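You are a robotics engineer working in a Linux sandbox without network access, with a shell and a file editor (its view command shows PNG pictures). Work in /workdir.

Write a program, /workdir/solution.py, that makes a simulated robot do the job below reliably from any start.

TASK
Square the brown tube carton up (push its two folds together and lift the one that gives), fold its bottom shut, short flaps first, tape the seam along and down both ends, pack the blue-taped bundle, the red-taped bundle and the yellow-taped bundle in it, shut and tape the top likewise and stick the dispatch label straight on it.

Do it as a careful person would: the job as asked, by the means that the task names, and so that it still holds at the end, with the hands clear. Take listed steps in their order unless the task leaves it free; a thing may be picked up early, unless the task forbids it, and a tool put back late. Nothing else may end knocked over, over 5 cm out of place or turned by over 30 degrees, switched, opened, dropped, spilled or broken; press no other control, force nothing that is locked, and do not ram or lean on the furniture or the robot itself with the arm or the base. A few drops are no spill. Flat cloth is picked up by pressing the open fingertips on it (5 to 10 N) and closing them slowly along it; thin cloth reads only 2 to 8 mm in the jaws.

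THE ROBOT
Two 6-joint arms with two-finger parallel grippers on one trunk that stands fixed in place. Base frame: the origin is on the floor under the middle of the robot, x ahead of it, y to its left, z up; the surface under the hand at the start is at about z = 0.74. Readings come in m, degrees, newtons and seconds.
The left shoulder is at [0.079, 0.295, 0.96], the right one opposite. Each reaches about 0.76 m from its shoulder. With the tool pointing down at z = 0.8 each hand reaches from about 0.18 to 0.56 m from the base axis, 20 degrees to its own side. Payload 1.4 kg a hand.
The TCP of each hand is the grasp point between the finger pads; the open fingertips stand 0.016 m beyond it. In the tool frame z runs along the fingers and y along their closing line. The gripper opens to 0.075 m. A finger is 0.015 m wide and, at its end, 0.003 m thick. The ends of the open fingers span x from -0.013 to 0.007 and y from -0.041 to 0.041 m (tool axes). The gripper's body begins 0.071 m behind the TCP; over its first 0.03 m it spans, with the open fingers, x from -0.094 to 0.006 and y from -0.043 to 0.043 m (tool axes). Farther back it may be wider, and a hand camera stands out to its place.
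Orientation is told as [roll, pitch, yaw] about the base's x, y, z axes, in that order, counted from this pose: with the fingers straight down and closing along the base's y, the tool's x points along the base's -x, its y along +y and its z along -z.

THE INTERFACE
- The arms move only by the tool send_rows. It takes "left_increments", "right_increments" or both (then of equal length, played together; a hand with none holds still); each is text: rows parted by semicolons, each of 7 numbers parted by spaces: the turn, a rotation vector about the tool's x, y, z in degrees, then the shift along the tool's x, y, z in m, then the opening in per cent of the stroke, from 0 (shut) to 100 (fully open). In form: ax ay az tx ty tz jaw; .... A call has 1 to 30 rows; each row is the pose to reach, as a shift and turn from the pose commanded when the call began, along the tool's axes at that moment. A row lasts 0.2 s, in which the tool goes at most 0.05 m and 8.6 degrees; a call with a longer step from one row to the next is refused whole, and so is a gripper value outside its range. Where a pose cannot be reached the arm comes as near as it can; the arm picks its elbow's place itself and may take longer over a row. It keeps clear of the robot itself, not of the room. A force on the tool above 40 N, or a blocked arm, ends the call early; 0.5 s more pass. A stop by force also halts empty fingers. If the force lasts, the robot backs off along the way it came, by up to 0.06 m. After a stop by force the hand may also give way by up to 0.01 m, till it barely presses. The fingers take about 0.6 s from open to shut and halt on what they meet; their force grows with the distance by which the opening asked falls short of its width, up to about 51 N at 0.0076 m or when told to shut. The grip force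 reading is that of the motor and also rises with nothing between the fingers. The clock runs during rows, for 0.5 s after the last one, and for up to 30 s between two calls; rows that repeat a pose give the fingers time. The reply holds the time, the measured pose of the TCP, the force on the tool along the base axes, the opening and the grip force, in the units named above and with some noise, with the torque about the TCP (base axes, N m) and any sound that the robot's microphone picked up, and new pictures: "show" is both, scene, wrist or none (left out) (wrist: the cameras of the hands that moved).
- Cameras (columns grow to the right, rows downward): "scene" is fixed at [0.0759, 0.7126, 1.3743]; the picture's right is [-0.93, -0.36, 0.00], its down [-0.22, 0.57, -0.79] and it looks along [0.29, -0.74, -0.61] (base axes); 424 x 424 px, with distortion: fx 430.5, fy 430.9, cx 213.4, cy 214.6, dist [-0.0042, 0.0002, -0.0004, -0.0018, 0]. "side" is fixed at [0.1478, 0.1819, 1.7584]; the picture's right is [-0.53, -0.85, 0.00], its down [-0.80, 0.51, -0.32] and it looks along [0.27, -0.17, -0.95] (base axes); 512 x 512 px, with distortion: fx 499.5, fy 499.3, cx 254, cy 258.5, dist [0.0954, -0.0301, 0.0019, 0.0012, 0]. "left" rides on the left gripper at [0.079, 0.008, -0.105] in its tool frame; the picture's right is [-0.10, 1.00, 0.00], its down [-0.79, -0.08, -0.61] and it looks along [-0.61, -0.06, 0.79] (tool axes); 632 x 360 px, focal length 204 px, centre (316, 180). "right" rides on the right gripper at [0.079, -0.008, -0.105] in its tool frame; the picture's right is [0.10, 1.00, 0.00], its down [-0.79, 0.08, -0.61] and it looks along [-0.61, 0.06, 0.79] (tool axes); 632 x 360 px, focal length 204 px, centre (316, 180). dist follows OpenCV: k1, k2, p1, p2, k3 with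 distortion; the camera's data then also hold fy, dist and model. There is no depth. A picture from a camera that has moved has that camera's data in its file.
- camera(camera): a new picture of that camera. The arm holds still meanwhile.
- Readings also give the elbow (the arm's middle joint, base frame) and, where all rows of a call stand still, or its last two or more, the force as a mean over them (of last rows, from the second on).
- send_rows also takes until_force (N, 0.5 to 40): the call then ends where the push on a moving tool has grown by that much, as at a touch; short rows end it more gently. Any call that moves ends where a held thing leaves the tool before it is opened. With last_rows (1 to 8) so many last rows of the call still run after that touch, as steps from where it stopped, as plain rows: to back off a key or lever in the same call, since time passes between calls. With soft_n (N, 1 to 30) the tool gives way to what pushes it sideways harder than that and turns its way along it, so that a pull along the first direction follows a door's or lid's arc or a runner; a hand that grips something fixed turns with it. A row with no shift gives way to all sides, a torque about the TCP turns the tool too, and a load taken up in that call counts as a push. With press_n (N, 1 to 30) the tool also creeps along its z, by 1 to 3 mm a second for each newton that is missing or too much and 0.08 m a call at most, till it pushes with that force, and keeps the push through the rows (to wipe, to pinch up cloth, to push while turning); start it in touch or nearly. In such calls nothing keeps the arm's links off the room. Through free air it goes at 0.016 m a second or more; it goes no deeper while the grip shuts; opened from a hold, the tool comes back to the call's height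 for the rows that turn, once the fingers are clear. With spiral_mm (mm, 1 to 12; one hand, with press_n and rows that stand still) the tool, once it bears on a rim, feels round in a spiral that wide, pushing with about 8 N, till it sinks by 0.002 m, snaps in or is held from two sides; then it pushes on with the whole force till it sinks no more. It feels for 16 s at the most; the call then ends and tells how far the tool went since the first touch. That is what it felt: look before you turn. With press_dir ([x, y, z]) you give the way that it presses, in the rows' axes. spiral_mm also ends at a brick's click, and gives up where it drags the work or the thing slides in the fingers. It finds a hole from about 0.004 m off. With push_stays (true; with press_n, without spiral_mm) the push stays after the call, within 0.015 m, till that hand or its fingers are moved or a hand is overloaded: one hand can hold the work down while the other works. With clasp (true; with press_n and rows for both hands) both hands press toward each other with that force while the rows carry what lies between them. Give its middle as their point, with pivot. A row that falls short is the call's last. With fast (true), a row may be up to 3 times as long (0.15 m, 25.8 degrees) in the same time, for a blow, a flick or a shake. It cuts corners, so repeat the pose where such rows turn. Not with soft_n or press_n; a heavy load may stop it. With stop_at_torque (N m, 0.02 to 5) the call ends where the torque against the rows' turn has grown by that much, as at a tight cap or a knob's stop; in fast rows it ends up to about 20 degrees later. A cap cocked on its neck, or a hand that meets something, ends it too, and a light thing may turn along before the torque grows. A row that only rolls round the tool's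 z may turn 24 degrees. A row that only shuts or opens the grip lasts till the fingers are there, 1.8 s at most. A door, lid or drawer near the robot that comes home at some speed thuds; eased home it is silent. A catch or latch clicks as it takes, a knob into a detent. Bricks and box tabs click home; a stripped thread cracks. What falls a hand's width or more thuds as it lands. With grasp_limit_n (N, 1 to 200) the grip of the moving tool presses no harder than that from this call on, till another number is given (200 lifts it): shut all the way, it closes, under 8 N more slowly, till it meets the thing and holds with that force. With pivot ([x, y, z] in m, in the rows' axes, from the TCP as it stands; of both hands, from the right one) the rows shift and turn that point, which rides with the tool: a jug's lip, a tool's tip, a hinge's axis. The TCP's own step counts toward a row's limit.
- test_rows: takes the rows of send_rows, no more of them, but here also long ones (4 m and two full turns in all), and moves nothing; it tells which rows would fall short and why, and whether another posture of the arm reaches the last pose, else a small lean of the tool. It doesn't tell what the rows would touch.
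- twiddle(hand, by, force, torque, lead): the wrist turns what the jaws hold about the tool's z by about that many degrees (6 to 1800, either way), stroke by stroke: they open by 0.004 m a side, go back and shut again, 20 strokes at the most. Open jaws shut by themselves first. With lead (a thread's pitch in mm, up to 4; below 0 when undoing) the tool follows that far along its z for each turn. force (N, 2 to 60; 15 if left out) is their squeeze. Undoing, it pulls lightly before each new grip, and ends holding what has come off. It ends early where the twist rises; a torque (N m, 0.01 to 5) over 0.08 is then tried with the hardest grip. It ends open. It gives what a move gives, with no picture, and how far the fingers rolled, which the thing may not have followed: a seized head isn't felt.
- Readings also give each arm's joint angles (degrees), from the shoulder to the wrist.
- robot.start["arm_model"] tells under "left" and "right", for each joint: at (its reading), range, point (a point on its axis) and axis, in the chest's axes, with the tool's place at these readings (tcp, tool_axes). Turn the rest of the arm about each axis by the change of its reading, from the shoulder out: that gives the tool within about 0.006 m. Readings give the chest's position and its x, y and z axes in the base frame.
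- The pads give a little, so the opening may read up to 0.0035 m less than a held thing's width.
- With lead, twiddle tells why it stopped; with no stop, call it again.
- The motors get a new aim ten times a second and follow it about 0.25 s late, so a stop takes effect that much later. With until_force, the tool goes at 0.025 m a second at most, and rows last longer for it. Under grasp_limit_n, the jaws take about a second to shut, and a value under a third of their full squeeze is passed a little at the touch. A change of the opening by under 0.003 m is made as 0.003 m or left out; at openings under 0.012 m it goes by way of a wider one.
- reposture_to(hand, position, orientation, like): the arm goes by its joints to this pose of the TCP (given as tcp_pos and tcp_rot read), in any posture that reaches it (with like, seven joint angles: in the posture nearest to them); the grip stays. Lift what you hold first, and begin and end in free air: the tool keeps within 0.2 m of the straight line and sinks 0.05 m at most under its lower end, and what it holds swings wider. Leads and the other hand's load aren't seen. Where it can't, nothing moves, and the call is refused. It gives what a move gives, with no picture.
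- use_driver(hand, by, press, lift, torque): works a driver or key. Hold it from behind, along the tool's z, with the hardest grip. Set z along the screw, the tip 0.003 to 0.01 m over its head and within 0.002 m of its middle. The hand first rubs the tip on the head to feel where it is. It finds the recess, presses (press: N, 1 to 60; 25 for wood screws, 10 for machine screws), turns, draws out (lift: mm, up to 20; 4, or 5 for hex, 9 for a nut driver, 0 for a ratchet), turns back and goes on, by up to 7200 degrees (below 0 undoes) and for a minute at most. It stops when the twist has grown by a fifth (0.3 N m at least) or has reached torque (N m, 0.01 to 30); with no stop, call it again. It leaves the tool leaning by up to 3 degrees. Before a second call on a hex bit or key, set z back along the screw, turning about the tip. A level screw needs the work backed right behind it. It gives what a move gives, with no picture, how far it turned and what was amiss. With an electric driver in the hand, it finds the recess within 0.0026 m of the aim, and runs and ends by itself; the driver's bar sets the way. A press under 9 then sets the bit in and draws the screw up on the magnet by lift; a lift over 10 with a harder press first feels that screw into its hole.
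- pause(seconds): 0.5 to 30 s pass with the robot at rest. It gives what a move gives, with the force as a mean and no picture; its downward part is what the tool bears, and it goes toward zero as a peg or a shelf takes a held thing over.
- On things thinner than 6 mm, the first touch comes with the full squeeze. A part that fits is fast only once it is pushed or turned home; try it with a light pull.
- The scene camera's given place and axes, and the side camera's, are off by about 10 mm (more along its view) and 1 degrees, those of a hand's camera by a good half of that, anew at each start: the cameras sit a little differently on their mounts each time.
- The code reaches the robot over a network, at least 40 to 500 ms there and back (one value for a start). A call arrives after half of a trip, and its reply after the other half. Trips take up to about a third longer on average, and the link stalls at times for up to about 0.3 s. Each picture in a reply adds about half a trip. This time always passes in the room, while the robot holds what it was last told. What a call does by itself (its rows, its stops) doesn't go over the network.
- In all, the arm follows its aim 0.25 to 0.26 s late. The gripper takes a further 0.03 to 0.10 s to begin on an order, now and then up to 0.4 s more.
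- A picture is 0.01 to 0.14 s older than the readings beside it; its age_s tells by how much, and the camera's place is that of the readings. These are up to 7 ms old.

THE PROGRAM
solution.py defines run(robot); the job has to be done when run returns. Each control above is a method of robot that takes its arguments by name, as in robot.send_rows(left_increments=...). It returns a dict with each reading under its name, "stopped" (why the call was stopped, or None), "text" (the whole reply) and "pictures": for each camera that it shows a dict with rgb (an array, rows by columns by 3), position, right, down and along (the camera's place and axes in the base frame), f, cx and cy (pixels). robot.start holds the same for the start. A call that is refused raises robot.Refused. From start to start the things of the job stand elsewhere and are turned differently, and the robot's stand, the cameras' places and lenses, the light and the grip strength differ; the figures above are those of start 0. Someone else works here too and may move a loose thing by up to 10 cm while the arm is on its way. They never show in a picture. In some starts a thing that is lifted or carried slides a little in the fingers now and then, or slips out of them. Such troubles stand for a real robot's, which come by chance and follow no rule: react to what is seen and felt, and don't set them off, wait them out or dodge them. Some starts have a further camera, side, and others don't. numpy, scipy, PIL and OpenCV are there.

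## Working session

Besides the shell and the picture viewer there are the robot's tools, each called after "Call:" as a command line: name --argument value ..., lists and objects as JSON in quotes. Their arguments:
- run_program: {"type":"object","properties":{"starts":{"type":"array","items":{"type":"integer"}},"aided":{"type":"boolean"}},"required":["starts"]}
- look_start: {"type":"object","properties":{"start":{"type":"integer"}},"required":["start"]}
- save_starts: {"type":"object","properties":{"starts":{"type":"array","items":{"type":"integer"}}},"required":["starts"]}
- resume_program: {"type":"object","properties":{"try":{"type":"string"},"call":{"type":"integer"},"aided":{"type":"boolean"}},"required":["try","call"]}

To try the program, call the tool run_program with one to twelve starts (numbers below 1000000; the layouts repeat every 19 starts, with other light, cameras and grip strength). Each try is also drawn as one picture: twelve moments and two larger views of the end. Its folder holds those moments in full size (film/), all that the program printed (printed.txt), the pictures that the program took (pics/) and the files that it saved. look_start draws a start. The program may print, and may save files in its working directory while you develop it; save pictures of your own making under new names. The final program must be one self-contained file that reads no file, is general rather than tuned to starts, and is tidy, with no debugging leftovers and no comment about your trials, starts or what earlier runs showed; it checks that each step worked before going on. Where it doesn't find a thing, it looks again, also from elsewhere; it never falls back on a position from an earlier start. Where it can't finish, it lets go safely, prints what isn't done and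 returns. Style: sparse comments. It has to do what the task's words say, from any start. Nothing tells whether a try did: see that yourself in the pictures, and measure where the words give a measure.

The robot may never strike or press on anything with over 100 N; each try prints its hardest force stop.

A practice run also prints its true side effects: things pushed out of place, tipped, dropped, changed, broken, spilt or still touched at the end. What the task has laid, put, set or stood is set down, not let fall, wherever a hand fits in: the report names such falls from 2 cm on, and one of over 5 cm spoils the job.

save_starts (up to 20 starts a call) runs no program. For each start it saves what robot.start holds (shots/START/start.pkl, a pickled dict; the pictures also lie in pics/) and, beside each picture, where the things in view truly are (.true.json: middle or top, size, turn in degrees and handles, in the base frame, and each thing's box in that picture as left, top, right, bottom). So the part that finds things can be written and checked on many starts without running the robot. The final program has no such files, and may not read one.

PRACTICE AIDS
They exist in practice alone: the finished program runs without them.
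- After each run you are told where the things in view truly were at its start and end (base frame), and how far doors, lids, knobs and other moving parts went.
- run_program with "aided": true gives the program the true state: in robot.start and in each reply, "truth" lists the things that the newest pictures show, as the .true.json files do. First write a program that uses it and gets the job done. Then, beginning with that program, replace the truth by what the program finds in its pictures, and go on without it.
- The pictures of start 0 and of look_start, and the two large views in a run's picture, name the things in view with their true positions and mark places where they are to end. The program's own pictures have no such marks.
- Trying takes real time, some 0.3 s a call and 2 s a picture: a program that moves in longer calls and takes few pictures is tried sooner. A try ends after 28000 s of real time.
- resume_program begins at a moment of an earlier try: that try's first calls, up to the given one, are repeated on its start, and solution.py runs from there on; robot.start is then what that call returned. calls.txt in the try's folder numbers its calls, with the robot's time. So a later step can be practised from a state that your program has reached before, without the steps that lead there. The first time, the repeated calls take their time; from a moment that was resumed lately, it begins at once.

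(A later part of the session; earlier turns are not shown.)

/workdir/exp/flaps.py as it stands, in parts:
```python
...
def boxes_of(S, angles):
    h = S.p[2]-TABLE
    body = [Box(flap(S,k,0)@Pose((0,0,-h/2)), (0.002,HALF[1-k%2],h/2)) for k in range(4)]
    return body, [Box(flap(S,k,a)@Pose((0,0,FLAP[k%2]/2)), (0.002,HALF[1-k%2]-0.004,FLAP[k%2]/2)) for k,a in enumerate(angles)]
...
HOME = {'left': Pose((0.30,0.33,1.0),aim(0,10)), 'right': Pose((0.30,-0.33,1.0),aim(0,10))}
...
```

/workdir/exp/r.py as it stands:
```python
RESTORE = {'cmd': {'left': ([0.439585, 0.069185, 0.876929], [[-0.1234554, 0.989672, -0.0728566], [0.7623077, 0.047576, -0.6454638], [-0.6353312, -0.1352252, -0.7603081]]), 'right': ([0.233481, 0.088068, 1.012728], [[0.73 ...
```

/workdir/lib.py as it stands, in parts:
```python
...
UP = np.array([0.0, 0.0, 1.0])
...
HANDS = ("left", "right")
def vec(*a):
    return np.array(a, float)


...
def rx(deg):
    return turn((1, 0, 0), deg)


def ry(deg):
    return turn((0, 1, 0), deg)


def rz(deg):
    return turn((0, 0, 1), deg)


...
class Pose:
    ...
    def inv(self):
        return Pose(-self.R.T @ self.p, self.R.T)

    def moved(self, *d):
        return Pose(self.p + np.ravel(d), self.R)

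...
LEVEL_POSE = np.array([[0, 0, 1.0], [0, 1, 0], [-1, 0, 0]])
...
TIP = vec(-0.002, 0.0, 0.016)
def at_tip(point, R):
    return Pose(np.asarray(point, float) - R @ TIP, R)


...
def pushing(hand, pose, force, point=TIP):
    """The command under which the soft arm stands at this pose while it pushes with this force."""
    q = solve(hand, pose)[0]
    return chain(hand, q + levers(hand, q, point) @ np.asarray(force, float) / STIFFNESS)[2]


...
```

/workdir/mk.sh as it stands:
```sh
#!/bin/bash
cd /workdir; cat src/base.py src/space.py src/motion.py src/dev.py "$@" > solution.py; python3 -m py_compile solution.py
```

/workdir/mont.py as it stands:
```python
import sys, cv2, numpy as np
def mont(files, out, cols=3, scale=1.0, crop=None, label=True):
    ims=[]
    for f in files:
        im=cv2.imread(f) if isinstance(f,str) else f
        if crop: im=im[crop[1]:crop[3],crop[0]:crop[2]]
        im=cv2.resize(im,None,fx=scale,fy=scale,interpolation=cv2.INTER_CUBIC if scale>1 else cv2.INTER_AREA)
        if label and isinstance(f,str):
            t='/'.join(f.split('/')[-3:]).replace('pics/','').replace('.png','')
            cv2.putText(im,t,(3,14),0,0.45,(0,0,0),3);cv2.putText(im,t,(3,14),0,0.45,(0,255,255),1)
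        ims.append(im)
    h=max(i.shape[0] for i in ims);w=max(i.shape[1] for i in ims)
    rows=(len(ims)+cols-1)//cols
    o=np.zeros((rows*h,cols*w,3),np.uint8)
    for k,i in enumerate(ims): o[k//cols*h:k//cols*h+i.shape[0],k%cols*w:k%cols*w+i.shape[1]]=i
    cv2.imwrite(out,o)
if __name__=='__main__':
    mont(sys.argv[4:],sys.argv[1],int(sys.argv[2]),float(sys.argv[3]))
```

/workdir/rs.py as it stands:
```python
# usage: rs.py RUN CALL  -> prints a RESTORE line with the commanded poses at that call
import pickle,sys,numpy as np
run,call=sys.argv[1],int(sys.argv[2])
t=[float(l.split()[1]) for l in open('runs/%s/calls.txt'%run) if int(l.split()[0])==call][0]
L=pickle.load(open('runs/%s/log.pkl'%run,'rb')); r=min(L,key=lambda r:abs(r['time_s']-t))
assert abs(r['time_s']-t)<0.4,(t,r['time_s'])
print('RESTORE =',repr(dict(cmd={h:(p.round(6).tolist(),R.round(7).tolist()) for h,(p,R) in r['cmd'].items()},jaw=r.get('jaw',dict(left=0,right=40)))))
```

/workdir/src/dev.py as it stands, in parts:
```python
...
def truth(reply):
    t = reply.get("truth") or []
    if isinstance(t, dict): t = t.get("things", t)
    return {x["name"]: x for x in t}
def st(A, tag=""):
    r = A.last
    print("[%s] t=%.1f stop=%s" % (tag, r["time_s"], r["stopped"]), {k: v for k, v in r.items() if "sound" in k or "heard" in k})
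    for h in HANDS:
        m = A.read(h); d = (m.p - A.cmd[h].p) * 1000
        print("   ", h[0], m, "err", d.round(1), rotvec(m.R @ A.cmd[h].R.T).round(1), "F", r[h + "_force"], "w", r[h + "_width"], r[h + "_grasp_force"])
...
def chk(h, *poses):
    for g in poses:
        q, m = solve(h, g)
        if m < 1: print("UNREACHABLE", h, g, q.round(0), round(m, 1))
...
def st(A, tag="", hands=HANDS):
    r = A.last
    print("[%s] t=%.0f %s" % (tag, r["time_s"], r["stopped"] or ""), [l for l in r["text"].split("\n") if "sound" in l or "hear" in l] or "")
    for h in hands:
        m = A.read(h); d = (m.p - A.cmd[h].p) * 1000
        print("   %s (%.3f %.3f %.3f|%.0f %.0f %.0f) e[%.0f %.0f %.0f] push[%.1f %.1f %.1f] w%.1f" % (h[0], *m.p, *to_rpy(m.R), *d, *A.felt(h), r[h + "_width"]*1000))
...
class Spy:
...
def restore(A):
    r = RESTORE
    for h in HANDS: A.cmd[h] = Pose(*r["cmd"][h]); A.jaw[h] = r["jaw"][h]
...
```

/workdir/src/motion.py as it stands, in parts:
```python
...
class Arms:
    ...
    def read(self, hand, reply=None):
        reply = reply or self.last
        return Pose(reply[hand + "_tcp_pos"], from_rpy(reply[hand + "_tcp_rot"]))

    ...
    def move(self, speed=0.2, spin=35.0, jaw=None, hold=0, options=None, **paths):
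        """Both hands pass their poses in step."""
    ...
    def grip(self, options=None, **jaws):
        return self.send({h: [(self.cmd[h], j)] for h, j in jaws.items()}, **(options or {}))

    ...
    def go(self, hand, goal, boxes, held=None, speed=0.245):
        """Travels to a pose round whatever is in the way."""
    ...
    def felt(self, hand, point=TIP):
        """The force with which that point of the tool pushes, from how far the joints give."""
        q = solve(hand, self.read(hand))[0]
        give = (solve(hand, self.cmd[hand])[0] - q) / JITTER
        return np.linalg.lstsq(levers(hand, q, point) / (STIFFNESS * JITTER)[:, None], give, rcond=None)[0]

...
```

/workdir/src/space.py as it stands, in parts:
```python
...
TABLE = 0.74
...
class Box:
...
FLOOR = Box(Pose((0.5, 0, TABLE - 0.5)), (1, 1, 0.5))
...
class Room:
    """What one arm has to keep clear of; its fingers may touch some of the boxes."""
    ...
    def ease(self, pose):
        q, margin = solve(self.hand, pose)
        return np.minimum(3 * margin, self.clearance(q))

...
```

View /workdir/v/a.png

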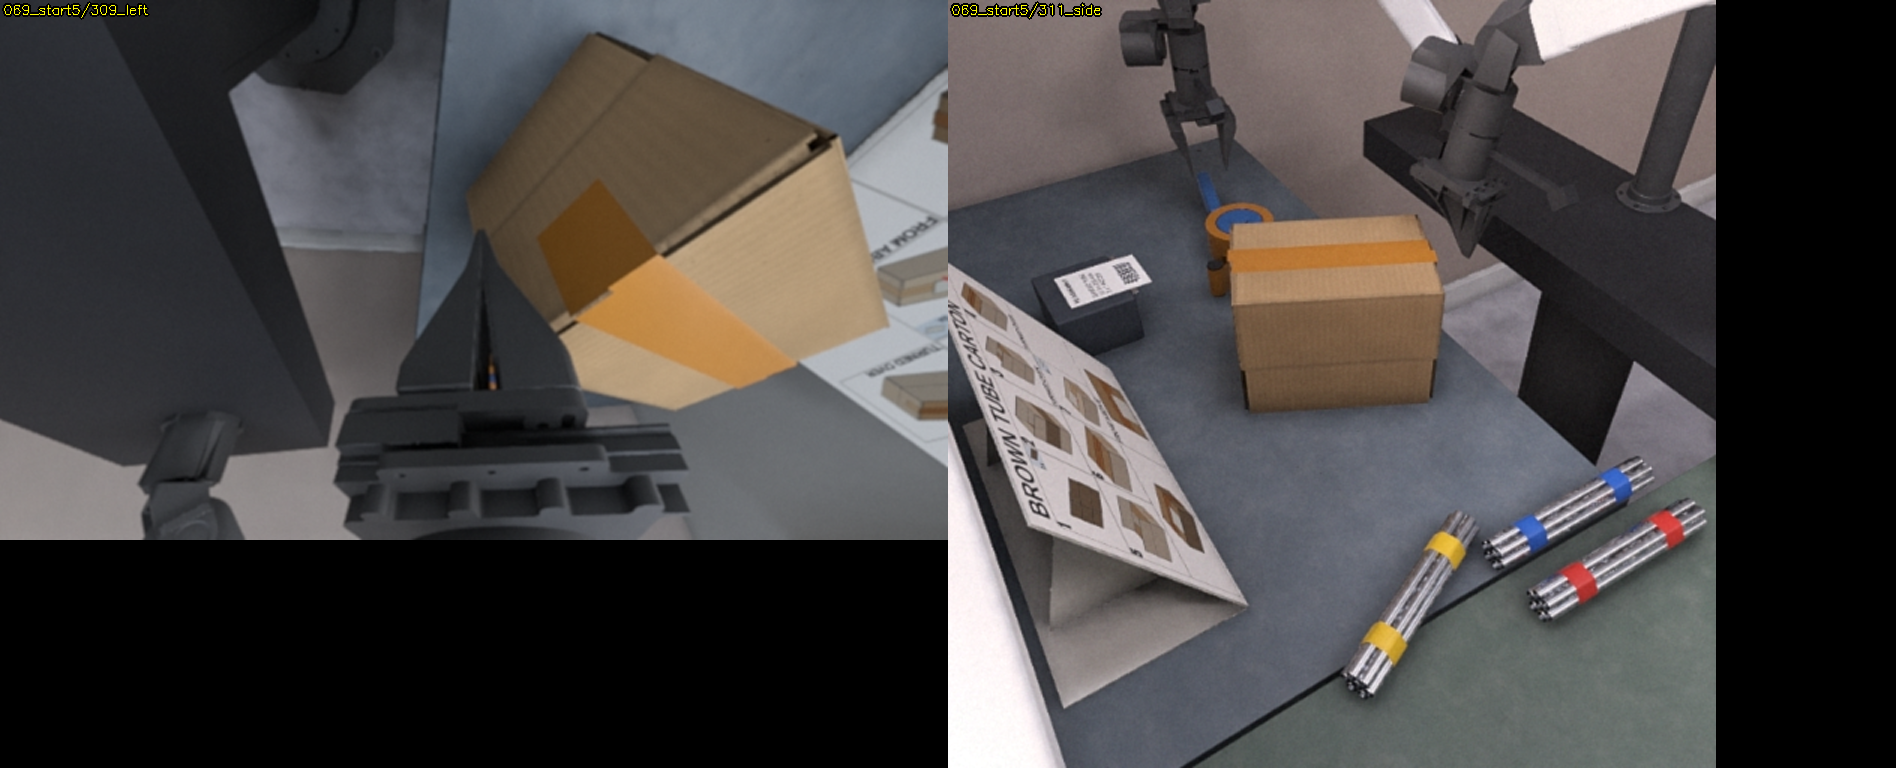

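```bash
cd /workdir
cat src/base.py src/space.py > lib.py; cat > t.py <<'E'
from lib import *
import itertools
def hand_pose(B, h, p0, tilt, cam):
    s = 1 if h=='left' else -1
    R = B.R @ ry(p0) @ rz(-s*tilt) @ rx(cam*90) @ LEVEL_POSE
    return at_tip(B@vec(0,s*0.0836,0), R)
def path(c0,y0,c1,y1,ext,sgn=1):
    out=[]
    corners=np.array([(x,0,z) for x in ext[0] for z in ext[1]])
    for t in np.linspace(0,1,7):
        R=rz(y0+(y1-y0)*t)@ry(90*t*sgn); d=-(corners@R.T)[:,2].min()
        out.append(Pose((*(np.array(c0)+(np.array(c1)-c0)*t),TABLE+d+(0.012 if 0<t<1 else 0)),R))
    return out
E1=((-0.1235,0.1235),(-0.127,0.055)); 
for name,ext,c0,y0,c1,y1,sgn in [('p1',E1,(0.45,-0.04),-30,(0.42,0),0,1),('p1',E1,(0.42,-0.04),-30,(0.39,0),0,1),('p1r',E1,(0.45,-0.04),-30,(0.42,0),0,-1),('p2',((-0.127,0.055),(-0.1235,0.1235)),(0.42,0),0,(0.42,0),0,1),('p2',((-0.127,0.055),(-0.1235,0.1235)),(0.39,0),0,(0.39,0),0,1),('p2',((-0.127,0.055),(-0.1235,0.1235)),(0.42,0),0,(0.40,0),25,1),('p2r',((-0.055,0.127),(-0.1235,0.1235)),(0.42,0),0,(0.42,0),0,-1)]:
    P=path(c0,y0,c1,y1,ext,sgn)
    cen=vec(np.mean(ext[0]),0,np.mean(ext[1])); half=(np.ptp(ext[0])/2,0.0836,np.ptp(ext[1])/2)
    for h in HANDS:
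        res=[]
        for p0,tilt,cam in itertools.product(range(-30,131,10),range(45,86,5),(1,-1)):
            e=min(Room(h,[FLOOR],[Box(B@Pose(cen),half)],jaw=70).ease(hand_pose(B,h,p0,tilt,cam)) for B in P)
            res.append((round(float(e)),p0,tilt,cam))
        print(name,c0,y0,c1,y1,h,sorted(res)[::-1][:4])
E
python3 t.py
```

```text
p1 (0.45, -0.04) -30 (0.42, 0) 0 left [(48, 40, 60, -1), (42, 30, 60, -1), (41, 40, 65, -1), (38, 0, 55, -1)]
p1 (0.45, -0.04) -30 (0.42, 0) 0 right [(33, 40, 65, -1), (21, 40, 60, -1), (21, 30, 55, -1), (14, 50, 75, -1)]
p1 (0.42, -0.04) -30 (0.39, 0) 0 left [(52, 40, 60, -1), (46, 40, 55, -1), (43, 30, 60, -1), (41, 40, 65, -1)]
p1 (0.42, -0.04) -30 (0.39, 0) 0 right [(21, 40, 55, -1), (21, 30, 55, -1), (20, 40, 60, -1), (19, 60, 75, -1)]
p1r (0.45, -0.04) -30 (0.42, 0) 0 left [(-57, 90, 60, -1), (-57, 90, 55, -1), (-67, 90, 50, -1), (-68, 80, 65, -1)]
p1r (0.45, -0.04) -30 (0.42, 0) 0 right [(60, 130, 75, -1), (51, 130, 70, -1), (47, 120, 65, -1), (46, 120, 70, -1)]
p2 (0.42, 0) 0 (0.42, 0) 0 left [(25, 20, 55, -1), (24, 40, 60, 1), (23, 30, 60, 1), (22, 20, 50, -1)]
p2 (0.42, 0) 0 (0.42, 0) 0 right [(25, 20, 55, 1), (24, 40, 60, -1), (23, 30, 60, -1), (22, 20, 50, 1)]
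p2 (0.39, 0) 0 (0.39, 0) 0 left [(25, 50, 60, 1), (24, 40, 60, 1), (23, 30, 60, 1), (21, 40, 55, 1)]
p2 (0.39, 0) 0 (0.39, 0) 0 right [(25, 50, 60, -1), (24, 40, 60, -1), (23, 30, 60, -1), (21, 40, 55, -1)]
p2 (0.42, 0) 0 (0.4, 0) 25 left [(27, 60, 60, 1), (25, 50, 60, 1), (24, 40, 60, 1), (23, 30, 60, 1)]
p2 (0.42, 0) 0 (0.4, 0) 25 right [(-7, 10, 65, 1), (-10, 10, 60, 1), (-12, 20, 45, 1), (-17, 20, 50, 1)]
p2r (0.42, 0) 0 (0.42, 0) 0 left [(21, 130, 60, 1), (19, 130, 50, -1), (17, 130, 65, 1), (11, 130, 55, -1)]
p2r (0.42, 0) 0 (0.42, 0) 0 right [(21, 130, 60, -1), (19, 130, 50, 1), (17, 130, 65, -1), (11, 130, 55, 1)]
```

```bash
cd /workdir; C=$(grep send_rows runs/069_start5/calls.txt | tail -1 | cut -d' ' -f1); echo $C; python3 rs.py 069_start5 $C > exp/r.py; cat > exp/turn.py <<'E'
def cart(A, cams=('scene','side')):
    T = {}
    for c in cams: T.update(truth(A.robot.camera(camera=c)))
    for n in ('brown tube carton','brown tube carton back wall','brown tube carton inside'):
        if n in T: print('   ', n[12:], {k:v for k,v in T[n].items() if k in ('centre','top','yaw','tilt')})
    return T
def tip_over(A, c0, y0, c1, y1, ext, grips, f=6):
    corners = np.array([(x,0,z) for x in ext[0] for z in ext[1]])
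    def body(t, up):
        R = rz(y0+(y1-y0)*t)@ry(90*t)
        return Pose((*(np.array(c0)+(np.array(c1)-c0)*t), TABLE-(corners@R.T)[:,2].min()+up), R)
    def at(h, B, out=0, f=0, w=0):
        s = 1 if h=='left' else -1; p0,tilt,cam = grips[h]
        R = B.R@ry(p0)@rz(-s*tilt)@rx(cam*90)@LEVEL_POSE
        g = at_tip(B@vec(0,s*(0.0836+out),0), R); chk(h,g)
        return pushing(h, g, -s*f*B.R[:,1]+UP*w)
    box = lambda B: [Box(B@Pose((np.mean(ext[0]),0,np.mean(ext[1]))), (np.ptp(ext[0])/2,0.0836,np.ptp(ext[1])/2))]
    B = body(0,0); A.grip(left=0, right=80)
    for h in HANDS: A.go(h, at(h,B,0.035), box(B))
    A.move(**{h:[at(h,B,0.008)] for h in HANDS}, speed=0.08); A.move(**{h:[at(h,B,0,f)] for h in HANDS}, speed=0.03); st(A,'clasp'); cart(A)
    A.move(**{h:[at(h,body(0,0.015),0,f,0.5)]+[at(h,body(t,0.02),0,f,0.5) for t in (0.15,0.3,0.5)] for h in HANDS}, speed=0.08, spin=25); st(A,'half'); cart(A)
    A.move(**{h:[at(h,body(t,0.02),0,f,0.5) for t in (0.7,0.85,1)] for h in HANDS}, speed=0.08, spin=25); st(A,'end'); cart(A)
    B = body(1,-0.003); A.move(**{h:[at(h,B,0,f)] for h in HANDS}, speed=0.04)
    A.move(**{h:[at(h,B,0.005),at(h,B,0.035)] for h in HANDS}, speed=0.06); cart(A)
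E
cat > exp/x.py <<'E'
def run(robot):
    robot = Spy(robot); A = Arms(robot); restore(A)
    S = Pose((0.463,-0.049,0.922), rz(153)); body, fl = boxes_of(S,[90]*4); obs=body+fl
    A.go('left', HOME['left'], obs)
    tip_over(A, (0.463,-0.049), -27, (0.44,0), 0, ((-0.1235,0.1235),(-0.127,0.057)), dict(left=(40,60,-1), right=(40,65,-1)))
    tip_over(A, (0.44,0), 0, (0.42,0), 0, ((-0.127,0.057),(-0.1235,0.1235)), dict(left=(40,60,1), right=(40,60,-1)))
E
./mk.sh exp/r.py exp/flaps.py exp/turn.py exp/x.py
```

```text
250
```

Call:
resume_program --try "069_start5" --call 250 --aided true

```text
start 5: the program ran to its end; ended at 478 s after 36 calls; force stops 0; side effects: tube carton front bottom is still touched; picture: runs/070_start5/film.png
truly, at the start (base frame, m): brown tube carton middle [0.46, -0.09, 0.742], turned -90.0 degrees; blue-taped bundle middle [0.435, 0.068, 0.758], turned 86.0 degrees; brown tube carton inside top [0.415, -0.09, 0.823], turned -90.0 degrees; red-taped bundle middle [0.426, 0.141, 0.758], turned -94.0 degrees; yellow-taped bundle middle [0.574, 0.281, 0.758], turned -51.0 degrees; dispatch label middle [0.685, -0.3, 0.815], turned -90.0 degrees; brown tube carton front bottom flap middle [0.369, -0.09, 0.742], turned to 0.0 degrees (shut 90.0, open 0.0); brown tube carton left bottom flap middle [0.373, -0.05, 0.748], turned to 0.0 degrees (shut 90.0, open 0.0); brown tube carton back bottom flap middle [0.369, -0.25, 0.751], turned to 0.0 degrees (shut 90.0, open 0.0); brown tube carton left wall middle [0.46, -0.05, 0.748], turned to 2.0 degrees (shut 90.0, open 0.0); brown tube carton back wall middle [0.46, -0.25, 0.751], turned to 178.0 degrees (shut 90.0, open 0.0); brown tube carton front top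 flap middle [0.551, -0.09, 0.742], turned to 0.0 degrees (shut 90.0, open 0.0); brown tube carton left top flap middle [0.547, -0.05, 0.748], turned to 0.0 degrees (shut 90.0, open 0.0); brown tube carton back top flap middle [0.551, -0.25, 0.751], turned to 0.0 degrees (shut 90.0, open 0.0); leaflet middle [0.0, 0.799, 0.873], turned 0.0 degrees
truly, at the end (base frame, m): brown tube carton middle [0.456, -0.111, 0.871], turned -46.0 degrees; blue-taped bundle middle [0.37, 0.31, 0.758], turned 90.0 degrees; brown tube carton inside top [0.514, -0.054, 0.916], turned -46.0 degrees; red-taped bundle middle [0.368, 0.38, 0.758], turned -90.0 degrees; yellow-taped bundle middle [0.58, 0.308, 0.758], turned -66.0 degrees; dispatch label middle [0.685, -0.3, 0.815], turned -90.0 degrees; brown tube carton front bottom flap middle [0.485, -0.082, 0.922], turned to 90.1 degrees (shut 90.0, open 0.0); brown tube carton left bottom flap middle [0.457, 0.008, 0.918], turned to 89.9 degrees (shut 90.0, open 0.0); brown tube carton back bottom flap middle [0.54, -0.021, 0.922], turned to 89.9 degrees (shut 90.0, open 0.0); brown tube carton left top flap middle [0.427, 0.037, 0.784], turned to -1.3 degrees (shut 90.0, open 0.0); brown tube carton right bottom flap middle [0.568, -0.111, 0.918], turned to 89.9 degrees (shut 90.0, open 0.0); brown tube carton left wall middle [0.428, 0.036, 0.871], turned to 91.9 degrees (shut 90.0, open 0.0); brown tube carton back wall middle [0.569, 0.007, 0.871], turned to 88.1 degrees (shut 90.0, open 0.0); brown tube carton right wall middle [0.597, -0.139, 0.871], turned to 91.9 degrees (shut 90.0, open 0.0); brown tube carton front top flap middle [0.454, -0.112, 0.78], turned to -3.4 degrees (shut 90.0, open 0.0); brown tube carton back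 top flap middle [0.566, 0.004, 0.78], turned to 5.9 degrees (shut 90.0, open 0.0)
truly, parts that move: brown tube carton front bottom flap turns from 90 (shut) to 0 (open) degrees: 0 at the start, 0 to 90.2 on the way, 90.1 at the end; brown tube carton left bottom flap turns from 90 (shut) to 0 (open) degrees: 0 at the start, 0 to 89.9 on the way, 89.9 at the end; brown tube carton back bottom flap turns from 90 (shut) to 0 (open) degrees: 0 at the start, 0 to 90.2 on the way, 89.9 at the end; brown tube carton left wall turns from 90 (shut) to 0 (open) degrees: 2 at the start, 2 to 92 on the way, 91.9 at the end; brown tube carton back wall turns from 90 (shut) to 0 (open) degrees: 178 at the start, 88 to 178 on the way, 88.1 at the end; brown tube carton front top flap turns from 90 (shut) to 0 (open) degrees: 0 at the start, -3.4 to 0 on the way, -3.4 at the end; brown tube carton left top flap turns from 90 (shut) to 0 (open) degrees: 0 at the start, -1.3 to 0.1 on the way, -1.3 at the end; brown tube carton back top flap turns from 90 (shut) to 0 (open) degrees: 0 at the start, -0.2 to 17.5 on the way, 5.9 at the end
[clasp] t=436  
   l (0.502 0.043 0.871|-67 34 10) e[17 19 -4] push[-3.2 -6.1 -0.3] w0.0
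   r (0.413 -0.135 0.874|-72 -35 123) e[-3 -18 -13] push[7.6 7.7 -3.0] w59.7
    arton back wall {'centre': [0.497, 0.022, 0.871]}
    arton inside {'top': [0.464, -0.053, 0.916], 'yaw': -28.0}
[half] t=440  
   l (0.466 0.056 0.952|-11 62 66) e[1 2 -3] push[-0.5 -0.7 -0.2] w0.0
   r (0.426 -0.104 0.958|-19 -67 98) e[-1 1 1] push[-0.7 -0.9 0.7] w59.7
    arton back wall {'centre': [0.499, 0.028, 0.871]}
    arton inside {'top': [0.464, -0.046, 0.916], 'yaw': -29.0}
[end] t=444  
   l (0.460 0.081 0.937|65 49 145) e[15 -2 39] push[-0.9 -0.4 -6.4] w0.0
   r (0.449 -0.076 0.949|74 -51 26) e[7 4 50] push[-1.0 2.5 -7.2] w59.1
    arton {'centre': [0.431, -0.105, 0.871], 'yaw': -29.0, 'tilt': 90}
    arton back wall {'centre': [0.505, 0.041, 0.87]}
    arton inside {'top': [0.471, -0.033, 0.915], 'yaw': -29.0}
UNREACHABLE right (0.4432 -0.1339 0.8643 | 63.3 -44.0 36.0) [  4.  62.  59.  92.  68. -81.] -3.6
    arton {'centre': [0.432, -0.115, 0.875], 'yaw': -31.0, 'tilt': 90}
    arton back wall {'centre': [0.511, 0.028, 0.876]}
    arton inside {'top': [0.476, -0.046, 0.92], 'yaw': -31.0}
[clasp] t=465  
   l (0.422 0.083 0.871|69 -35 -148) e[-2 4 -6] push[0.9 -2.1 -0.1] w0.0
   r (0.456 -0.078 0.953|-84 -20 156) e[32 1 76] push[2.6 5.6 -11.4] w58.7
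    arton {'centre': [0.472, -0.1, 0.871], 'yaw': -33.0, 'tilt': 90}
    arton back wall {'centre': [0.556, 0.04, 0.871]}
    arton inside {'top': [0.516, -0.032, 0.916], 'yaw': -33.0}
[half] t=469  
   l (0.419 0.079 0.906|12 -64 -104) e[-5 1 -2] push[0.5 0.1 0.5] w0.0
   r (0.442 -0.073 0.940|-33 -64 123) e[18 5 33] push[-1.2 1.7 -6.2] w59.7
    arton {'centre': [0.435, -0.105, 0.871], 'yaw': -44.0, 'tilt': 90}
    arton back wall {'centre': [0.544, 0.017, 0.871]}
    arton inside {'top': [0.492, -0.046, 0.916], 'yaw': -44.0}
[end] t=473  
   l (0.419 0.081 0.899|-73 -41 -28) e[-5 2 65] push[4.2 -9.2 -14.6] w0.0
   r (0.458 -0.054 0.941|77 -63 24) e[34 25 107] push[-5.2 -1.0 -13.9] w58.7
    arton back wall {'centre': [0.557, 0.023, 0.871]}
    arton inside {'top': [0.504, -0.04, 0.915], 'yaw': -44.0}
    arton back wall {'centre': [0.569, 0.007, 0.871]}
    arton inside {'top': [0.514, -0.054, 0.916], 'yaw': -46.0}
```

```bash
cd /workdir; python3 mont.py v/a.png 4 0.9 $(ls runs/070_start5/pics/*side.png)
```

```text
(no output)
```

View /workdir/v/a.png

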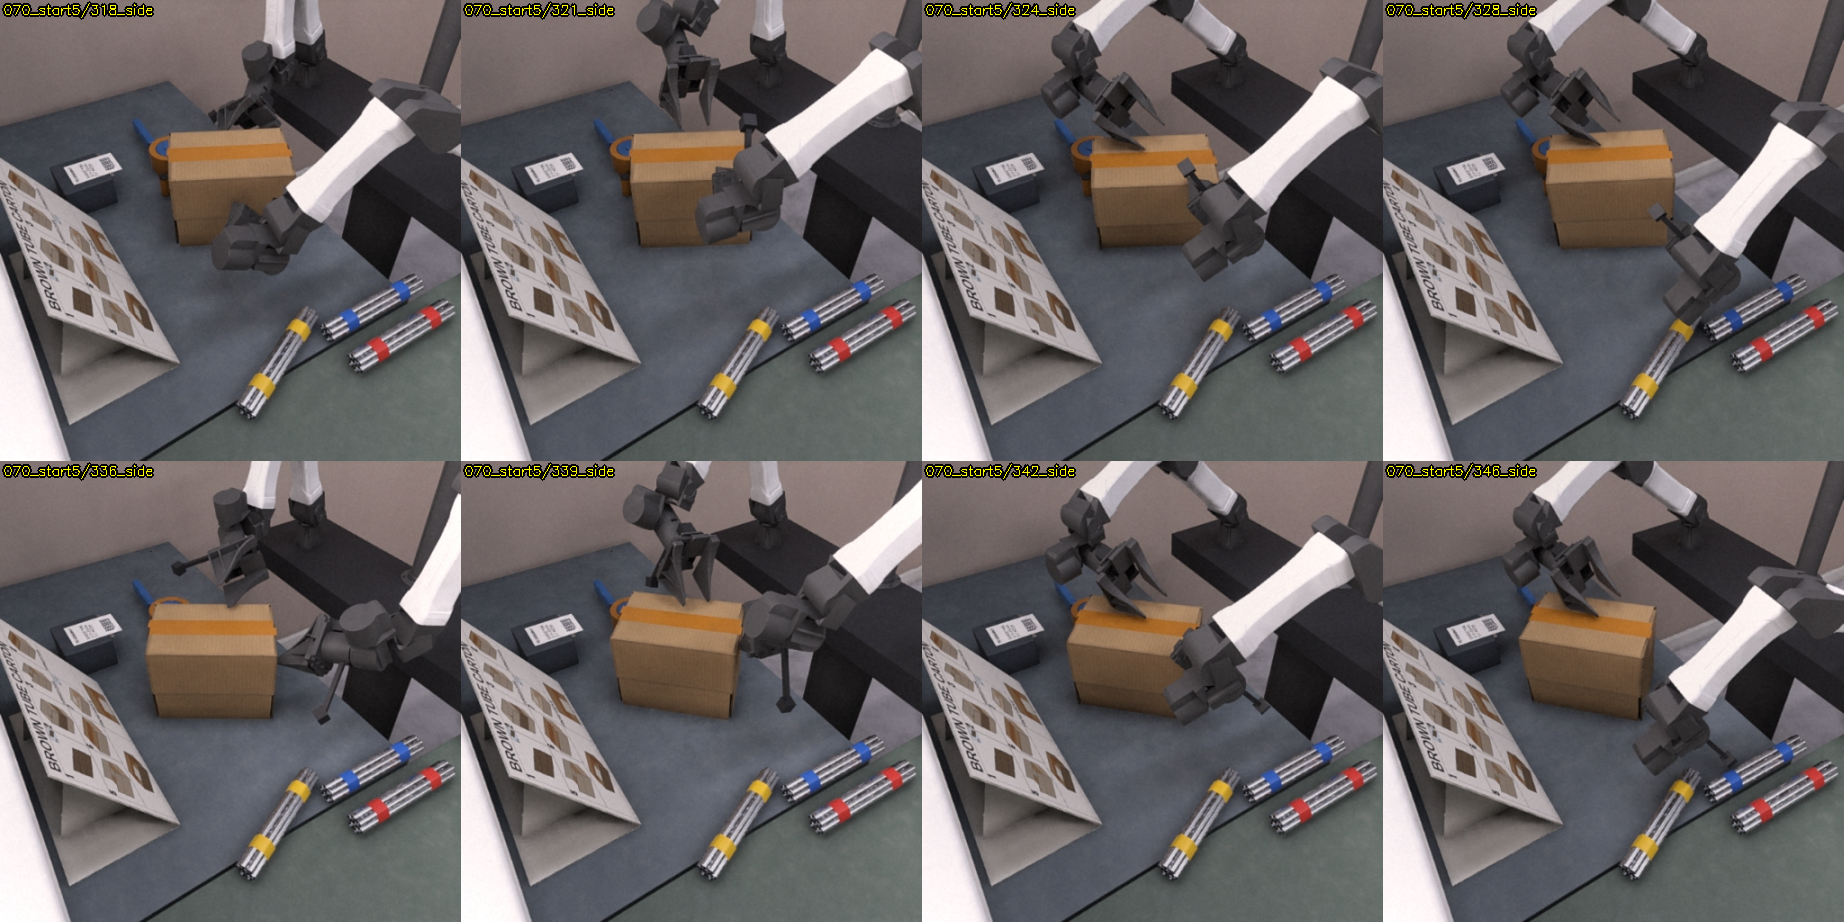

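```bash
cd /workdir; cat > exp/x.py <<'E'
def run(robot):
    robot = Spy(robot); A = Arms(robot); restore(A)
    S = Pose((0.463,-0.049,0.922), rz(153)); body, fl = boxes_of(S,[90]*4); obs=body+fl
    A.go('left', HOME['left'], obs)
    grips = dict(left=(40,60,-1), right=(40,65,-1))
    def at(h, B, out=0, f=0, w=0):
        s = 1 if h=='left' else -1; p0,tilt,cam = grips[h]
        R = B.R@ry(p0)@rz(-s*tilt)@rx(cam*90)@LEVEL_POSE
        g = at_tip(B@vec(0,s*(0.0836+out),0), R); chk(h,g)
        return pushing(h, g, -s*f*B.R[:,1]+UP*w)
    B = Pose((0.463,-0.049,0.867), rz(-27)); A.grip(left=0, right=50)
    for h in HANDS: A.go(h, at(h,B,0.035), obs)
    def rep(tag):
        T = {}
        for c in ('side','left','right'): T.update(truth(A.robot.camera(camera=c)))
        print(tag, [(h[0], (B.inv()@(A.read(h)@TIP)).round(4), (B.R.T@A.felt(h)).round(1)) for h in HANDS], [T.get('brown tube carton'+n,{}).get('centre') for n in ('',' back wall')])
    for f in (4,12):
        A.move(**{h:[at(h,B,0.008)] for h in HANDS}, speed=0.08); A.move(**{h:[at(h,B,0,f)] for h in HANDS}, speed=0.03); rep('clasp%d'%f)
        for z in (0.01,0.02,0.03):
            A.move(**{h:[at(h,B.moved(0,0,z),0,f,0.5)] for h in HANDS}, speed=0.02); rep('z%.2f'%z)
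        robot.pause(seconds=3); rep('wait')
        A.move(**{h:[at(h,B,0,f)] for h in HANDS}, speed=0.02)
E
./mk.sh exp/r.py exp/flaps.py exp/turn.py exp/x.py
```

```text
(no output)
```

Call:
resume_program --try "069_start5" --call 250 --aided true

```text
start 5: the program ran to its end; ended at 471 s after 48 calls; force stops 0; side effects: tube carton is still touched; tube carton back is still touched; picture: runs/071_start5/film.png
truly, at the start (base frame, m): brown tube carton middle [0.46, -0.09, 0.742], turned -90.0 degrees; blue-taped bundle middle [0.435, 0.068, 0.758], turned 86.0 degrees; brown tube carton inside top [0.415, -0.09, 0.823], turned -90.0 degrees; red-taped bundle middle [0.426, 0.141, 0.758], turned -94.0 degrees; yellow-taped bundle middle [0.574, 0.281, 0.758], turned -51.0 degrees; dispatch label middle [0.685, -0.3, 0.815], turned -90.0 degrees; brown tube carton front bottom flap middle [0.369, -0.09, 0.742], turned to 0.0 degrees (shut 90.0, open 0.0); brown tube carton left bottom flap middle [0.373, -0.05, 0.748], turned to 0.0 degrees (shut 90.0, open 0.0); brown tube carton back bottom flap middle [0.369, -0.25, 0.751], turned to 0.0 degrees (shut 90.0, open 0.0); brown tube carton left wall middle [0.46, -0.05, 0.748], turned to 2.0 degrees (shut 90.0, open 0.0); brown tube carton back wall middle [0.46, -0.25, 0.751], turned to 178.0 degrees (shut 90.0, open 0.0); brown tube carton front top flap middle [0.551, -0.09, 0.742], turned to 0.0 degrees (shut 90.0, open 0.0); brown tube carton left top flap middle [0.547, -0.05, 0.748], turned to 0.0 degrees (shut 90.0, open 0.0); brown tube carton back top flap middle [0.551, -0.25, 0.751], turned to 0.0 degrees (shut 90.0, open 0.0); leaflet middle [0.0, 0.799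, 0.873], turned 0.0 degrees
truly, at the end (base frame, m): brown tube carton middle [0.434, -0.128, 0.871], turned -28.0 degrees; blue-taped bundle middle [0.37, 0.31, 0.758], turned 90.0 degrees; brown tube carton inside top [0.473, -0.056, 0.916], turned -28.0 degrees; red-taped bundle middle [0.368, 0.38, 0.758], turned -90.0 degrees; yellow-taped bundle middle [0.58, 0.308, 0.758], turned -66.0 degrees; dispatch label middle [0.685, -0.3, 0.815], turned -90.0 degrees; brown tube carton back wall middle [0.506, 0.019, 0.871], turned to 88.0 degrees (shut 90.0, open 0.0); brown tube carton front bottom flap middle [0.453, -0.093, 0.922], turned to 90.0 degrees (shut 90.0, open 0.0); brown tube carton back bottom flap middle [0.487, -0.017, 0.922], turned to 89.9 degrees (shut 90.0, open 0.0); brown tube carton back top flap middle [0.506, 0.018, 0.78], turned to 0.8 degrees (shut 90.0, open 0.0); brown tube carton front top flap middle [0.434, -0.129, 0.78], turned to -0.3 degrees (shut 90.0, open 0.0); brown tube carton left bottom flap middle [0.399, -0.016, 0.918], turned to 89.7 degrees (shut 90.0, open 0.0); brown tube carton right bottom flap middle [0.541, -0.094, 0.918], turned to 89.7 degrees (shut 90.0, open 0.0); brown tube carton left wall middle [0.362, 0.002, 0.871], turned to 92.0 degrees (shut 90.0, open 0.0); brown tube carton right wall middle [0.578, -0.112, 0.871], turned to 92.0 degrees (shut 90.0, open 0.0); brown tube carton left top flap middle [0.363, 0.002, 0.784], turned to 0.1 degrees (shut 90.0, open 0.0)
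truly, parts that move: brown tube carton front bottom flap turns from 90 (shut) to 0 (open) degrees: 0 at the start, 0 to 90.2 on the way, 90 at the end; brown tube carton left bottom flap turns from 90 (shut) to 0 (open) degrees: 0 at the start, 0 to 89.9 on the way, 89.7 at the end; brown tube carton back bottom flap turns from 90 (shut) to 0 (open) degrees: 0 at the start, 0 to 90.2 on the way, 89.9 at the end; brown tube carton left wall turns from 90 (shut) to 0 (open) degrees: 2 at the start, 2 to 92 on the way, 92 at the end; brown tube carton back wall turns from 90 (shut) to 0 (open) degrees: 178 at the start, 88 to 178 on the way, 88 at the end; brown tube carton front top flap turns from 90 (shut) to 0 (open) degrees: 0 at the start, -0.3 to 0.2 on the way, -0.3 at the end; brown tube carton left top flap turns from 90 (shut) to 0 (open) degrees: 0 at the start, 0 to 0.1 on the way, 0.1 at the end; brown tube carton back top flap turns from 90 (shut) to 0 (open) degrees: 0 at the start, 0 to 1.3 on the way, 0.8 at the end
clasp4 [('l', array([ 0.0002,  0.0873, -0.0021]), array([ 0.1, -5.1, -0.1])), ('r', array([-0.0007, -0.0845,  0.0028]), array([ 2.7,  7.8, -2.8]))] [[0.427, -0.126, 0.871], [0.498, 0.021, 0.871]]
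z0.01 [('l', array([0.0001, 0.0863, 0.0062]), array([ 0.6, -4.9,  0.5])), ('r', array([-0.0005, -0.085 ,  0.0056]), array([-0.4,  3.6,  1. ]))] [[0.426, -0.127, 0.874], [0.498, 0.02, 0.871]]
z0.02 [('l', array([0.0008, 0.0857, 0.0181]), array([-1. , -4.4,  0.1])), ('r', array([-0.0017, -0.0861,  0.0122]), array([0.1, 4.4, 0.6]))] [[0.425, -0.128, 0.88], [0.501, 0.017, 0.872]]
z0.03 [('l', array([-0.0002,  0.086 ,  0.0267]), array([-0.8, -4.5,  0.2])), ('r', array([-0.0021, -0.0867,  0.0208]), array([0.5, 4.8, 0.4]))] [[0.424, -0.128, 0.888], [0.501, 0.016, 0.878]]
wait [('l', array([-0.0002,  0.086 ,  0.0267]), array([-0.8, -4.5,  0.2])), ('r', array([-0.0021, -0.0867,  0.0208]), array([0.5, 4.8, 0.4]))] [[0.424, -0.128, 0.888], [0.5, 0.017, 0.879]]
clasp12 [('l', array([0.0017, 0.0849, 0.0017]), array([ -0.2, -12.3,  -0.3])), ('r', array([-0.0014, -0.0827,  0.0058]), array([ 2.3, 15.1, -2.1]))] [[0.432, -0.129, 0.871], [0.504, 0.018, 0.871]]
z0.01 [('l', array([0.0008, 0.0845, 0.0092]), array([ -2.1, -11.9,  -0.2])), ('r', array([-0.0018, -0.0831,  0.0094]), array([ 0.4, 12. ,  0.5]))] [[0.431, -0.129, 0.874], [0.503, 0.018, 0.872]]
z0.02 [('l', array([0.0006, 0.0845, 0.018 ]), array([ -1.6, -11.9,  -0.1])), ('r', array([-0.0034, -0.0838,  0.0145]), array([ 0.5, 12.1,  0.2]))] [[0.429, -0.129, 0.879], [0.502, 0.018, 0.874]]
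z0.03 [('l', array([-0.0001,  0.0839,  0.026 ]), array([ -1.8, -11.8,   0. ])), ('r', array([-0.0039, -0.0839,  0.0222]), array([ 0.3, 11.5,  0.6]))] [[0.429, -0.129, 0.887], [0.501, 0.018, 0.881]]
wait [('l', array([-0.0001,  0.0839,  0.026 ]), array([ -1.8, -11.8,   0. ])), ('r', array([-0.0039, -0.0839,  0.0222]), array([ 0.3, 11.5,  0.6]))] [[0.429, -0.129, 0.887], [0.501, 0.018, 0.881]]
```

```bash
cd /workdir; cat > exp/x.py <<'E'
def run(robot):
    robot = Spy(robot); A = Arms(robot); restore(A)
    S = Pose((0.463,-0.049,0.922), rz(153)); body, fl = boxes_of(S,[90]*4); obs=body+fl
    A.go('left', HOME['left'], obs)
    def at(h, B, out=0, f=0, w=0):
        s = 1 if h=='left' else -1; p0,tilt,cam = grips[h]
        R = B.R@ry(p0)@rz(-s*tilt)@rx(cam*90)@LEVEL_POSE
        g = at_tip(B@vec(0,s*(0.0836+out),0), R); chk(h,g)
        return pushing(h, g, -s*f*B.R[:,1]+UP*w)
    B = Pose((0.463,-0.049,0.88), rz(-27))
    for grips, jaws in ((dict(left=(40,60,-1), right=(40,65,-1)), (0,0)), (dict(left=(40,60,-1), right=(40,65,-1)), (30,30)), (dict(left=(70,60,1), right=(70,65,1)), (0,0))):
        A.grip(left=jaws[0], right=jaws[1])
        for h in HANDS: A.go(h, at(h,B,0.035), obs)
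        A.move(**{h:[at(h,B,0.008)] for h in HANDS}, speed=0.08); A.move(**{h:[at(h,B,0,8)] for h in HANDS}, speed=0.03)
        p0 = {h:A.read(h).p for h in HANDS}
        for z in (0.015,0.03):
            A.move(**{h:[at(h,B.moved(0,0,-z),0,8)] for h in HANDS}, speed=0.03)
            print(jaws, z, [(h[0], (1000*B.R.T@(A.read(h).p-p0[h])).round(1), (B.R.T@A.felt(h)).round(1)) for h in HANDS])
        robot.pause(seconds=3); A.move(**{h:[A.cmd[h]] for h in HANDS}); print('  wait', [(h[0], (1000*B.R.T@(A.read(h).p-p0[h])).round(1)) for h in HANDS])
        A.move(**{h:[at(h,B,0,8), at(h,B,0.035)] for h in HANDS}, speed=0.05)
E
./mk.sh exp/r.py exp/flaps.py exp/turn.py exp/x.py
```

```text
(no output)
```

Call:
resume_program --try "069_start5" --call 250 --aided true

```text
start 5: the program crashed; ended at 465 s after 22 calls; force stops 0; side effects: none; picture: runs/072_start5/film.png
truly, at the start (base frame, m): brown tube carton middle [0.46, -0.09, 0.742], turned -90.0 degrees; blue-taped bundle middle [0.435, 0.068, 0.758], turned 86.0 degrees; brown tube carton inside top [0.415, -0.09, 0.823], turned -90.0 degrees; red-taped bundle middle [0.426, 0.141, 0.758], turned -94.0 degrees; yellow-taped bundle middle [0.574, 0.281, 0.758], turned -51.0 degrees; dispatch label middle [0.685, -0.3, 0.815], turned -90.0 degrees; brown tube carton front bottom flap middle [0.369, -0.09, 0.742], turned to 0.0 degrees (shut 90.0, open 0.0); brown tube carton left bottom flap middle [0.373, -0.05, 0.748], turned to 0.0 degrees (shut 90.0, open 0.0); brown tube carton back bottom flap middle [0.369, -0.25, 0.751], turned to 0.0 degrees (shut 90.0, open 0.0); brown tube carton left wall middle [0.46, -0.05, 0.748], turned to 2.0 degrees (shut 90.0, open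 0.0); brown tube carton back wall middle [0.46, -0.25, 0.751], turned to 178.0 degrees (shut 90.0, open 0.0); brown tube carton front top flap middle [0.551, -0.09, 0.742], turned to 0.0 degrees (shut 90.0, open 0.0); brown tube carton left top flap middle [0.547, -0.05, 0.748], turned to 0.0 degrees (shut 90.0, open 0.0); brown tube carton back top flap middle [0.551, -0.25, 0.751], turned to 0.0 degrees (shut 90.0, open 0.0); leaflet middle [0.0, 0.799, 0.873], turned 0.0 degrees
truly, at the end (base frame, m): brown tube carton middle [0.42, -0.124, 0.871], turned -30.0 degrees; blue-taped bundle middle [0.37, 0.31, 0.758], turned 90.0 degrees; brown tube carton inside top [0.461, -0.053, 0.916], turned -30.0 degrees; red-taped bundle middle [0.368, 0.38, 0.758], turned -90.0 degrees; yellow-taped bundle middle [0.58, 0.308, 0.758], turned -66.0 degrees; dispatch label middle [0.685, -0.3, 0.815], turned -90.0 degrees; brown tube carton back wall middle [0.497, 0.021, 0.871], turned to 88.0 degrees (shut 90.0, open 0.0); brown tube carton back bottom flap middle [0.476, -0.014, 0.922], turned to 90.0 degrees (shut 90.0, open 0.0); brown tube carton front bottom flap middle [0.44, -0.088, 0.922], turned to 90.1 degrees (shut 90.0, open 0.0); brown tube carton back top flap middle [0.497, 0.021, 0.78], turned to 0.1 degrees (shut 90.0, open 0.0); brown tube carton front top flap middle [0.42, -0.124, 0.78], turned to -0.1 degrees (shut 90.0, open 0.0); brown tube carton left bottom flap middle [0.389, -0.01, 0.918], turned to 89.8 degrees (shut 90.0, open 0.0); brown tube carton right bottom flap middle [0.528, -0.093, 0.918], turned to 89.8 degrees (shut 90.0, open 0.0); brown tube carton left wall middle [0.353, 0.009, 0.871], turned to 92.0 degrees (shut 90.0, open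 0.0); brown tube carton right wall middle [0.564, -0.112, 0.871], turned to 92.0 degrees (shut 90.0, open 0.0); brown tube carton left top flap middle [0.353, 0.009, 0.784], turned to 0.1 degrees (shut 90.0, open 0.0)
truly, parts that move: brown tube carton front bottom flap turns from 90 (shut) to 0 (open) degrees: 0 at the start, 0 to 90.2 on the way, 90.1 at the end; brown tube carton left bottom flap turns from 90 (shut) to 0 (open) degrees: 0 at the start, 0 to 89.9 on the way, 89.8 at the end; brown tube carton back bottom flap turns from 90 (shut) to 0 (open) degrees: 0 at the start, 0 to 90.2 on the way, 90 at the end; brown tube carton left wall turns from 90 (shut) to 0 (open) degrees: 2 at the start, 2 to 92 on the way, 92 at the end; brown tube carton back wall turns from 90 (shut) to 0 (open) degrees: 178 at the start, 88 to 178 on the way, 88 at the end; brown tube carton front top flap turns from 90 (shut) to 0 (open) degrees: 0 at the start, -0.1 to 0 on the way, -0.1 at the end; brown tube carton left top flap turns from 90 (shut) to 0 (open) degrees: 0 at the start, 0 to 0.1 on the way, 0.1 at the end; brown tube carton back top flap turns from 90 (shut) to 0 (open) degrees: 0 at the start, 0 to 1.3 on the way, 0.1 at the end
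(0, 0) 0.015 [('l', array([ 1.4,  3.3, -9.5]), array([ 0.2, -9.5, -0.2])), ('r', array([ 4.8,  3.5, -1.2]), array([ 1.1, 10.2, -2.5]))]
(0, 0) 0.03 [('l', array([  2.3,   4.5, -27.3]), array([-1.3, -9.5, -0.4])), ('r', array([ 9.6,  5.7, -2.9]), array([ 1.6, 11.5, -4.4]))]
  wait [('l', array([  2.2,   4.4, -27.3])), ('r', array([ 9.7,  5.7, -2.8]))]
(30, 30) 0.015 [('l', array([ 1.4,  4.2, -8.6]), array([-1.4, -9.3, -0.6])), ('r', array([ 5.4,  4.1, -1.3]), array([ 2.5, 11.7, -3.7]))]
(30, 30) 0.03 [('l', array([  1.7,   7.3, -23.7]), array([ -0.9, -10.3,  -0.7])), ('r', array([ 8.9,  6.8, -2.5]), array([ 3. , 12.5, -4.9]))]
  wait [('l', array([  1.6,   7.4, -23.8])), ('r', array([ 9.1,  6.9, -2.4]))]
UNREACHABLE left (0.5217 0.0709 0.8859 | 36.1 -54.5 -147.6) [-12.  60.  48.  79. -62. 121.] -3.0
Traceback (most recent call last):
  File "solution.py", line 606, in run
    for h in HANDS: A.go(h, at(h,B,0.035), obs)
                    ~~~~^^^^^^^^^^^^^^^^^^^^^^^
  File "solution.py", line 389, in go
    raise Trouble("no way for the %s hand" % hand)
<run_path>.Trouble: no way for the left hand
```

```bash
cd /workdir; python3 - <<'E'
import re
s=open('t.py').read()
s=s[:s.index('for name,ext')]+'''
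E2=((-0.127,0.057),(-0.1235,0.1235))
for name,ext,c0,y0,c1,y1,sgn in [('p1',E1,(0.46,-0.05),-27,(0.42,0),0,1),('p1',E1,(0.42,-0.04),-30,(0.39,0),0,1),('p1',E1,(0.42,0),0,(0.42,0),0,1),('p1',E1,(0.39,0),0,(0.39,0),0,1),('p2',E2,(0.42,0),0,(0.42,0),0,1),('p2',E2,(0.39,0),0,(0.39,0),0,1)]:
    P=path(c0,y0,c1,y1,ext,sgn)
    cen=vec(np.mean(ext[0]),0,np.mean(ext[1])); half=(np.ptp(ext[0])/2,0.0836,np.ptp(ext[1])/2)
    for h in HANDS:
        res=[]
        for p0,tilt,cam in itertools.product(range(-30,131,5),range(45,86,5),(1 if h=='left' else -1,)):
            e=min(Room(h,[FLOOR],[Box(B@Pose(cen),half)],jaw=70).ease(hand_pose(B,h,p0,tilt,cam)) for B in P)
            res.append((round(float(e)),p0,tilt,cam))
        print(name,c0,y0,c1,y1,h,sorted(res)[::-1][:5])
'''
open('t.py','w').write(s)
E
python3 t.py
```

```text
p1 (0.46, -0.05) -27 (0.42, 0) 0 left [(32, 25, 60, 1), (32, 20, 60, 1), (32, 15, 60, 1), (32, 10, 60, 1), (32, 5, 60, 1)]
p1 (0.46, -0.05) -27 (0.42, 0) 0 right [(38, 40, 65, -1), (36, 45, 70, -1), (32, 35, 60, -1), (26, 50, 75, -1), (21, 40, 60, -1)]
p1 (0.42, -0.04) -30 (0.39, 0) 0 left [(32, 15, 60, 1), (32, 10, 60, 1), (32, 5, 60, 1), (21, 35, 55, 1), (21, 30, 55, 1)]
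p1 (0.42, -0.04) -30 (0.39, 0) 0 right [(22, 45, 60, -1), (21, 40, 55, -1), (21, 35, 55, -1), (21, 30, 55, -1), (20, 40, 60, -1)]
p1 (0.42, 0) 0 (0.42, 0) 0 left [(46, 30, 70, 1), (44, 35, 70, 1), (42, 40, 70, 1), (41, 35, 65, 1), (41, 30, 65, 1)]
p1 (0.42, 0) 0 (0.42, 0) 0 right [(46, 30, 70, -1), (44, 35, 70, -1), (42, 40, 70, -1), (41, 35, 65, -1), (41, 30, 65, -1)]
p1 (0.39, 0) 0 (0.39, 0) 0 left [(44, 35, 70, 1), (42, 40, 70, 1), (41, 40, 65, 1), (41, 35, 65, 1), (40, 45, 70, 1)]
p1 (0.39, 0) 0 (0.39, 0) 0 right [(44, 35, 70, -1), (42, 40, 70, -1), (41, 40, 65, -1), (41, 35, 65, -1), (40, 45, 70, -1)]
p2 (0.42, 0) 0 (0.42, 0) 0 left [(26, 40, 60, 1), (25, 35, 60, 1), (25, 30, 60, 1), (24, 25, 60, 1), (23, 45, 60, 1)]
p2 (0.42, 0) 0 (0.42, 0) 0 right [(26, 40, 60, -1), (25, 35, 60, -1), (25, 30, 60, -1), (24, 25, 60, -1), (23, 45, 60, -1)]
p2 (0.39, 0) 0 (0.39, 0) 0 left [(27, 45, 60, 1), (26, 40, 60, 1), (25, 50, 60, 1), (25, 35, 60, 1), (25, 30, 60, 1)]
p2 (0.39, 0) 0 (0.39, 0) 0 right [(27, 45, 60, -1), (26, 40, 60, -1), (25, 50, 60, -1), (25, 35, 60, -1), (25, 30, 60, -1)]
```

```bash
cd /workdir
cat > exp/x.py <<'E'
def run(robot):
    robot = Spy(robot); A = Arms(robot); restore(A)
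    S = Pose((0.463,-0.049,0.922), rz(153)); body, fl = boxes_of(S,[90]*4); obs=body+fl
    A.go('left', HOME['left'], obs)
    tip_over(A, (0.463,-0.049), -27, (0.42,0), 0, ((-0.1235,0.1235),(-0.127,0.057)), dict(left=(20,60,1), right=(40,65,-1)))
    tip_over(A, (0.42,0), 0, (0.42,0), 0, ((-0.127,0.057),(-0.1235,0.1235)), dict(left=(35,60,1), right=(35,60,-1)))
E
./mk.sh exp/r.py exp/flaps.py exp/turn.py exp/x.py
```

```text
(no output)
```

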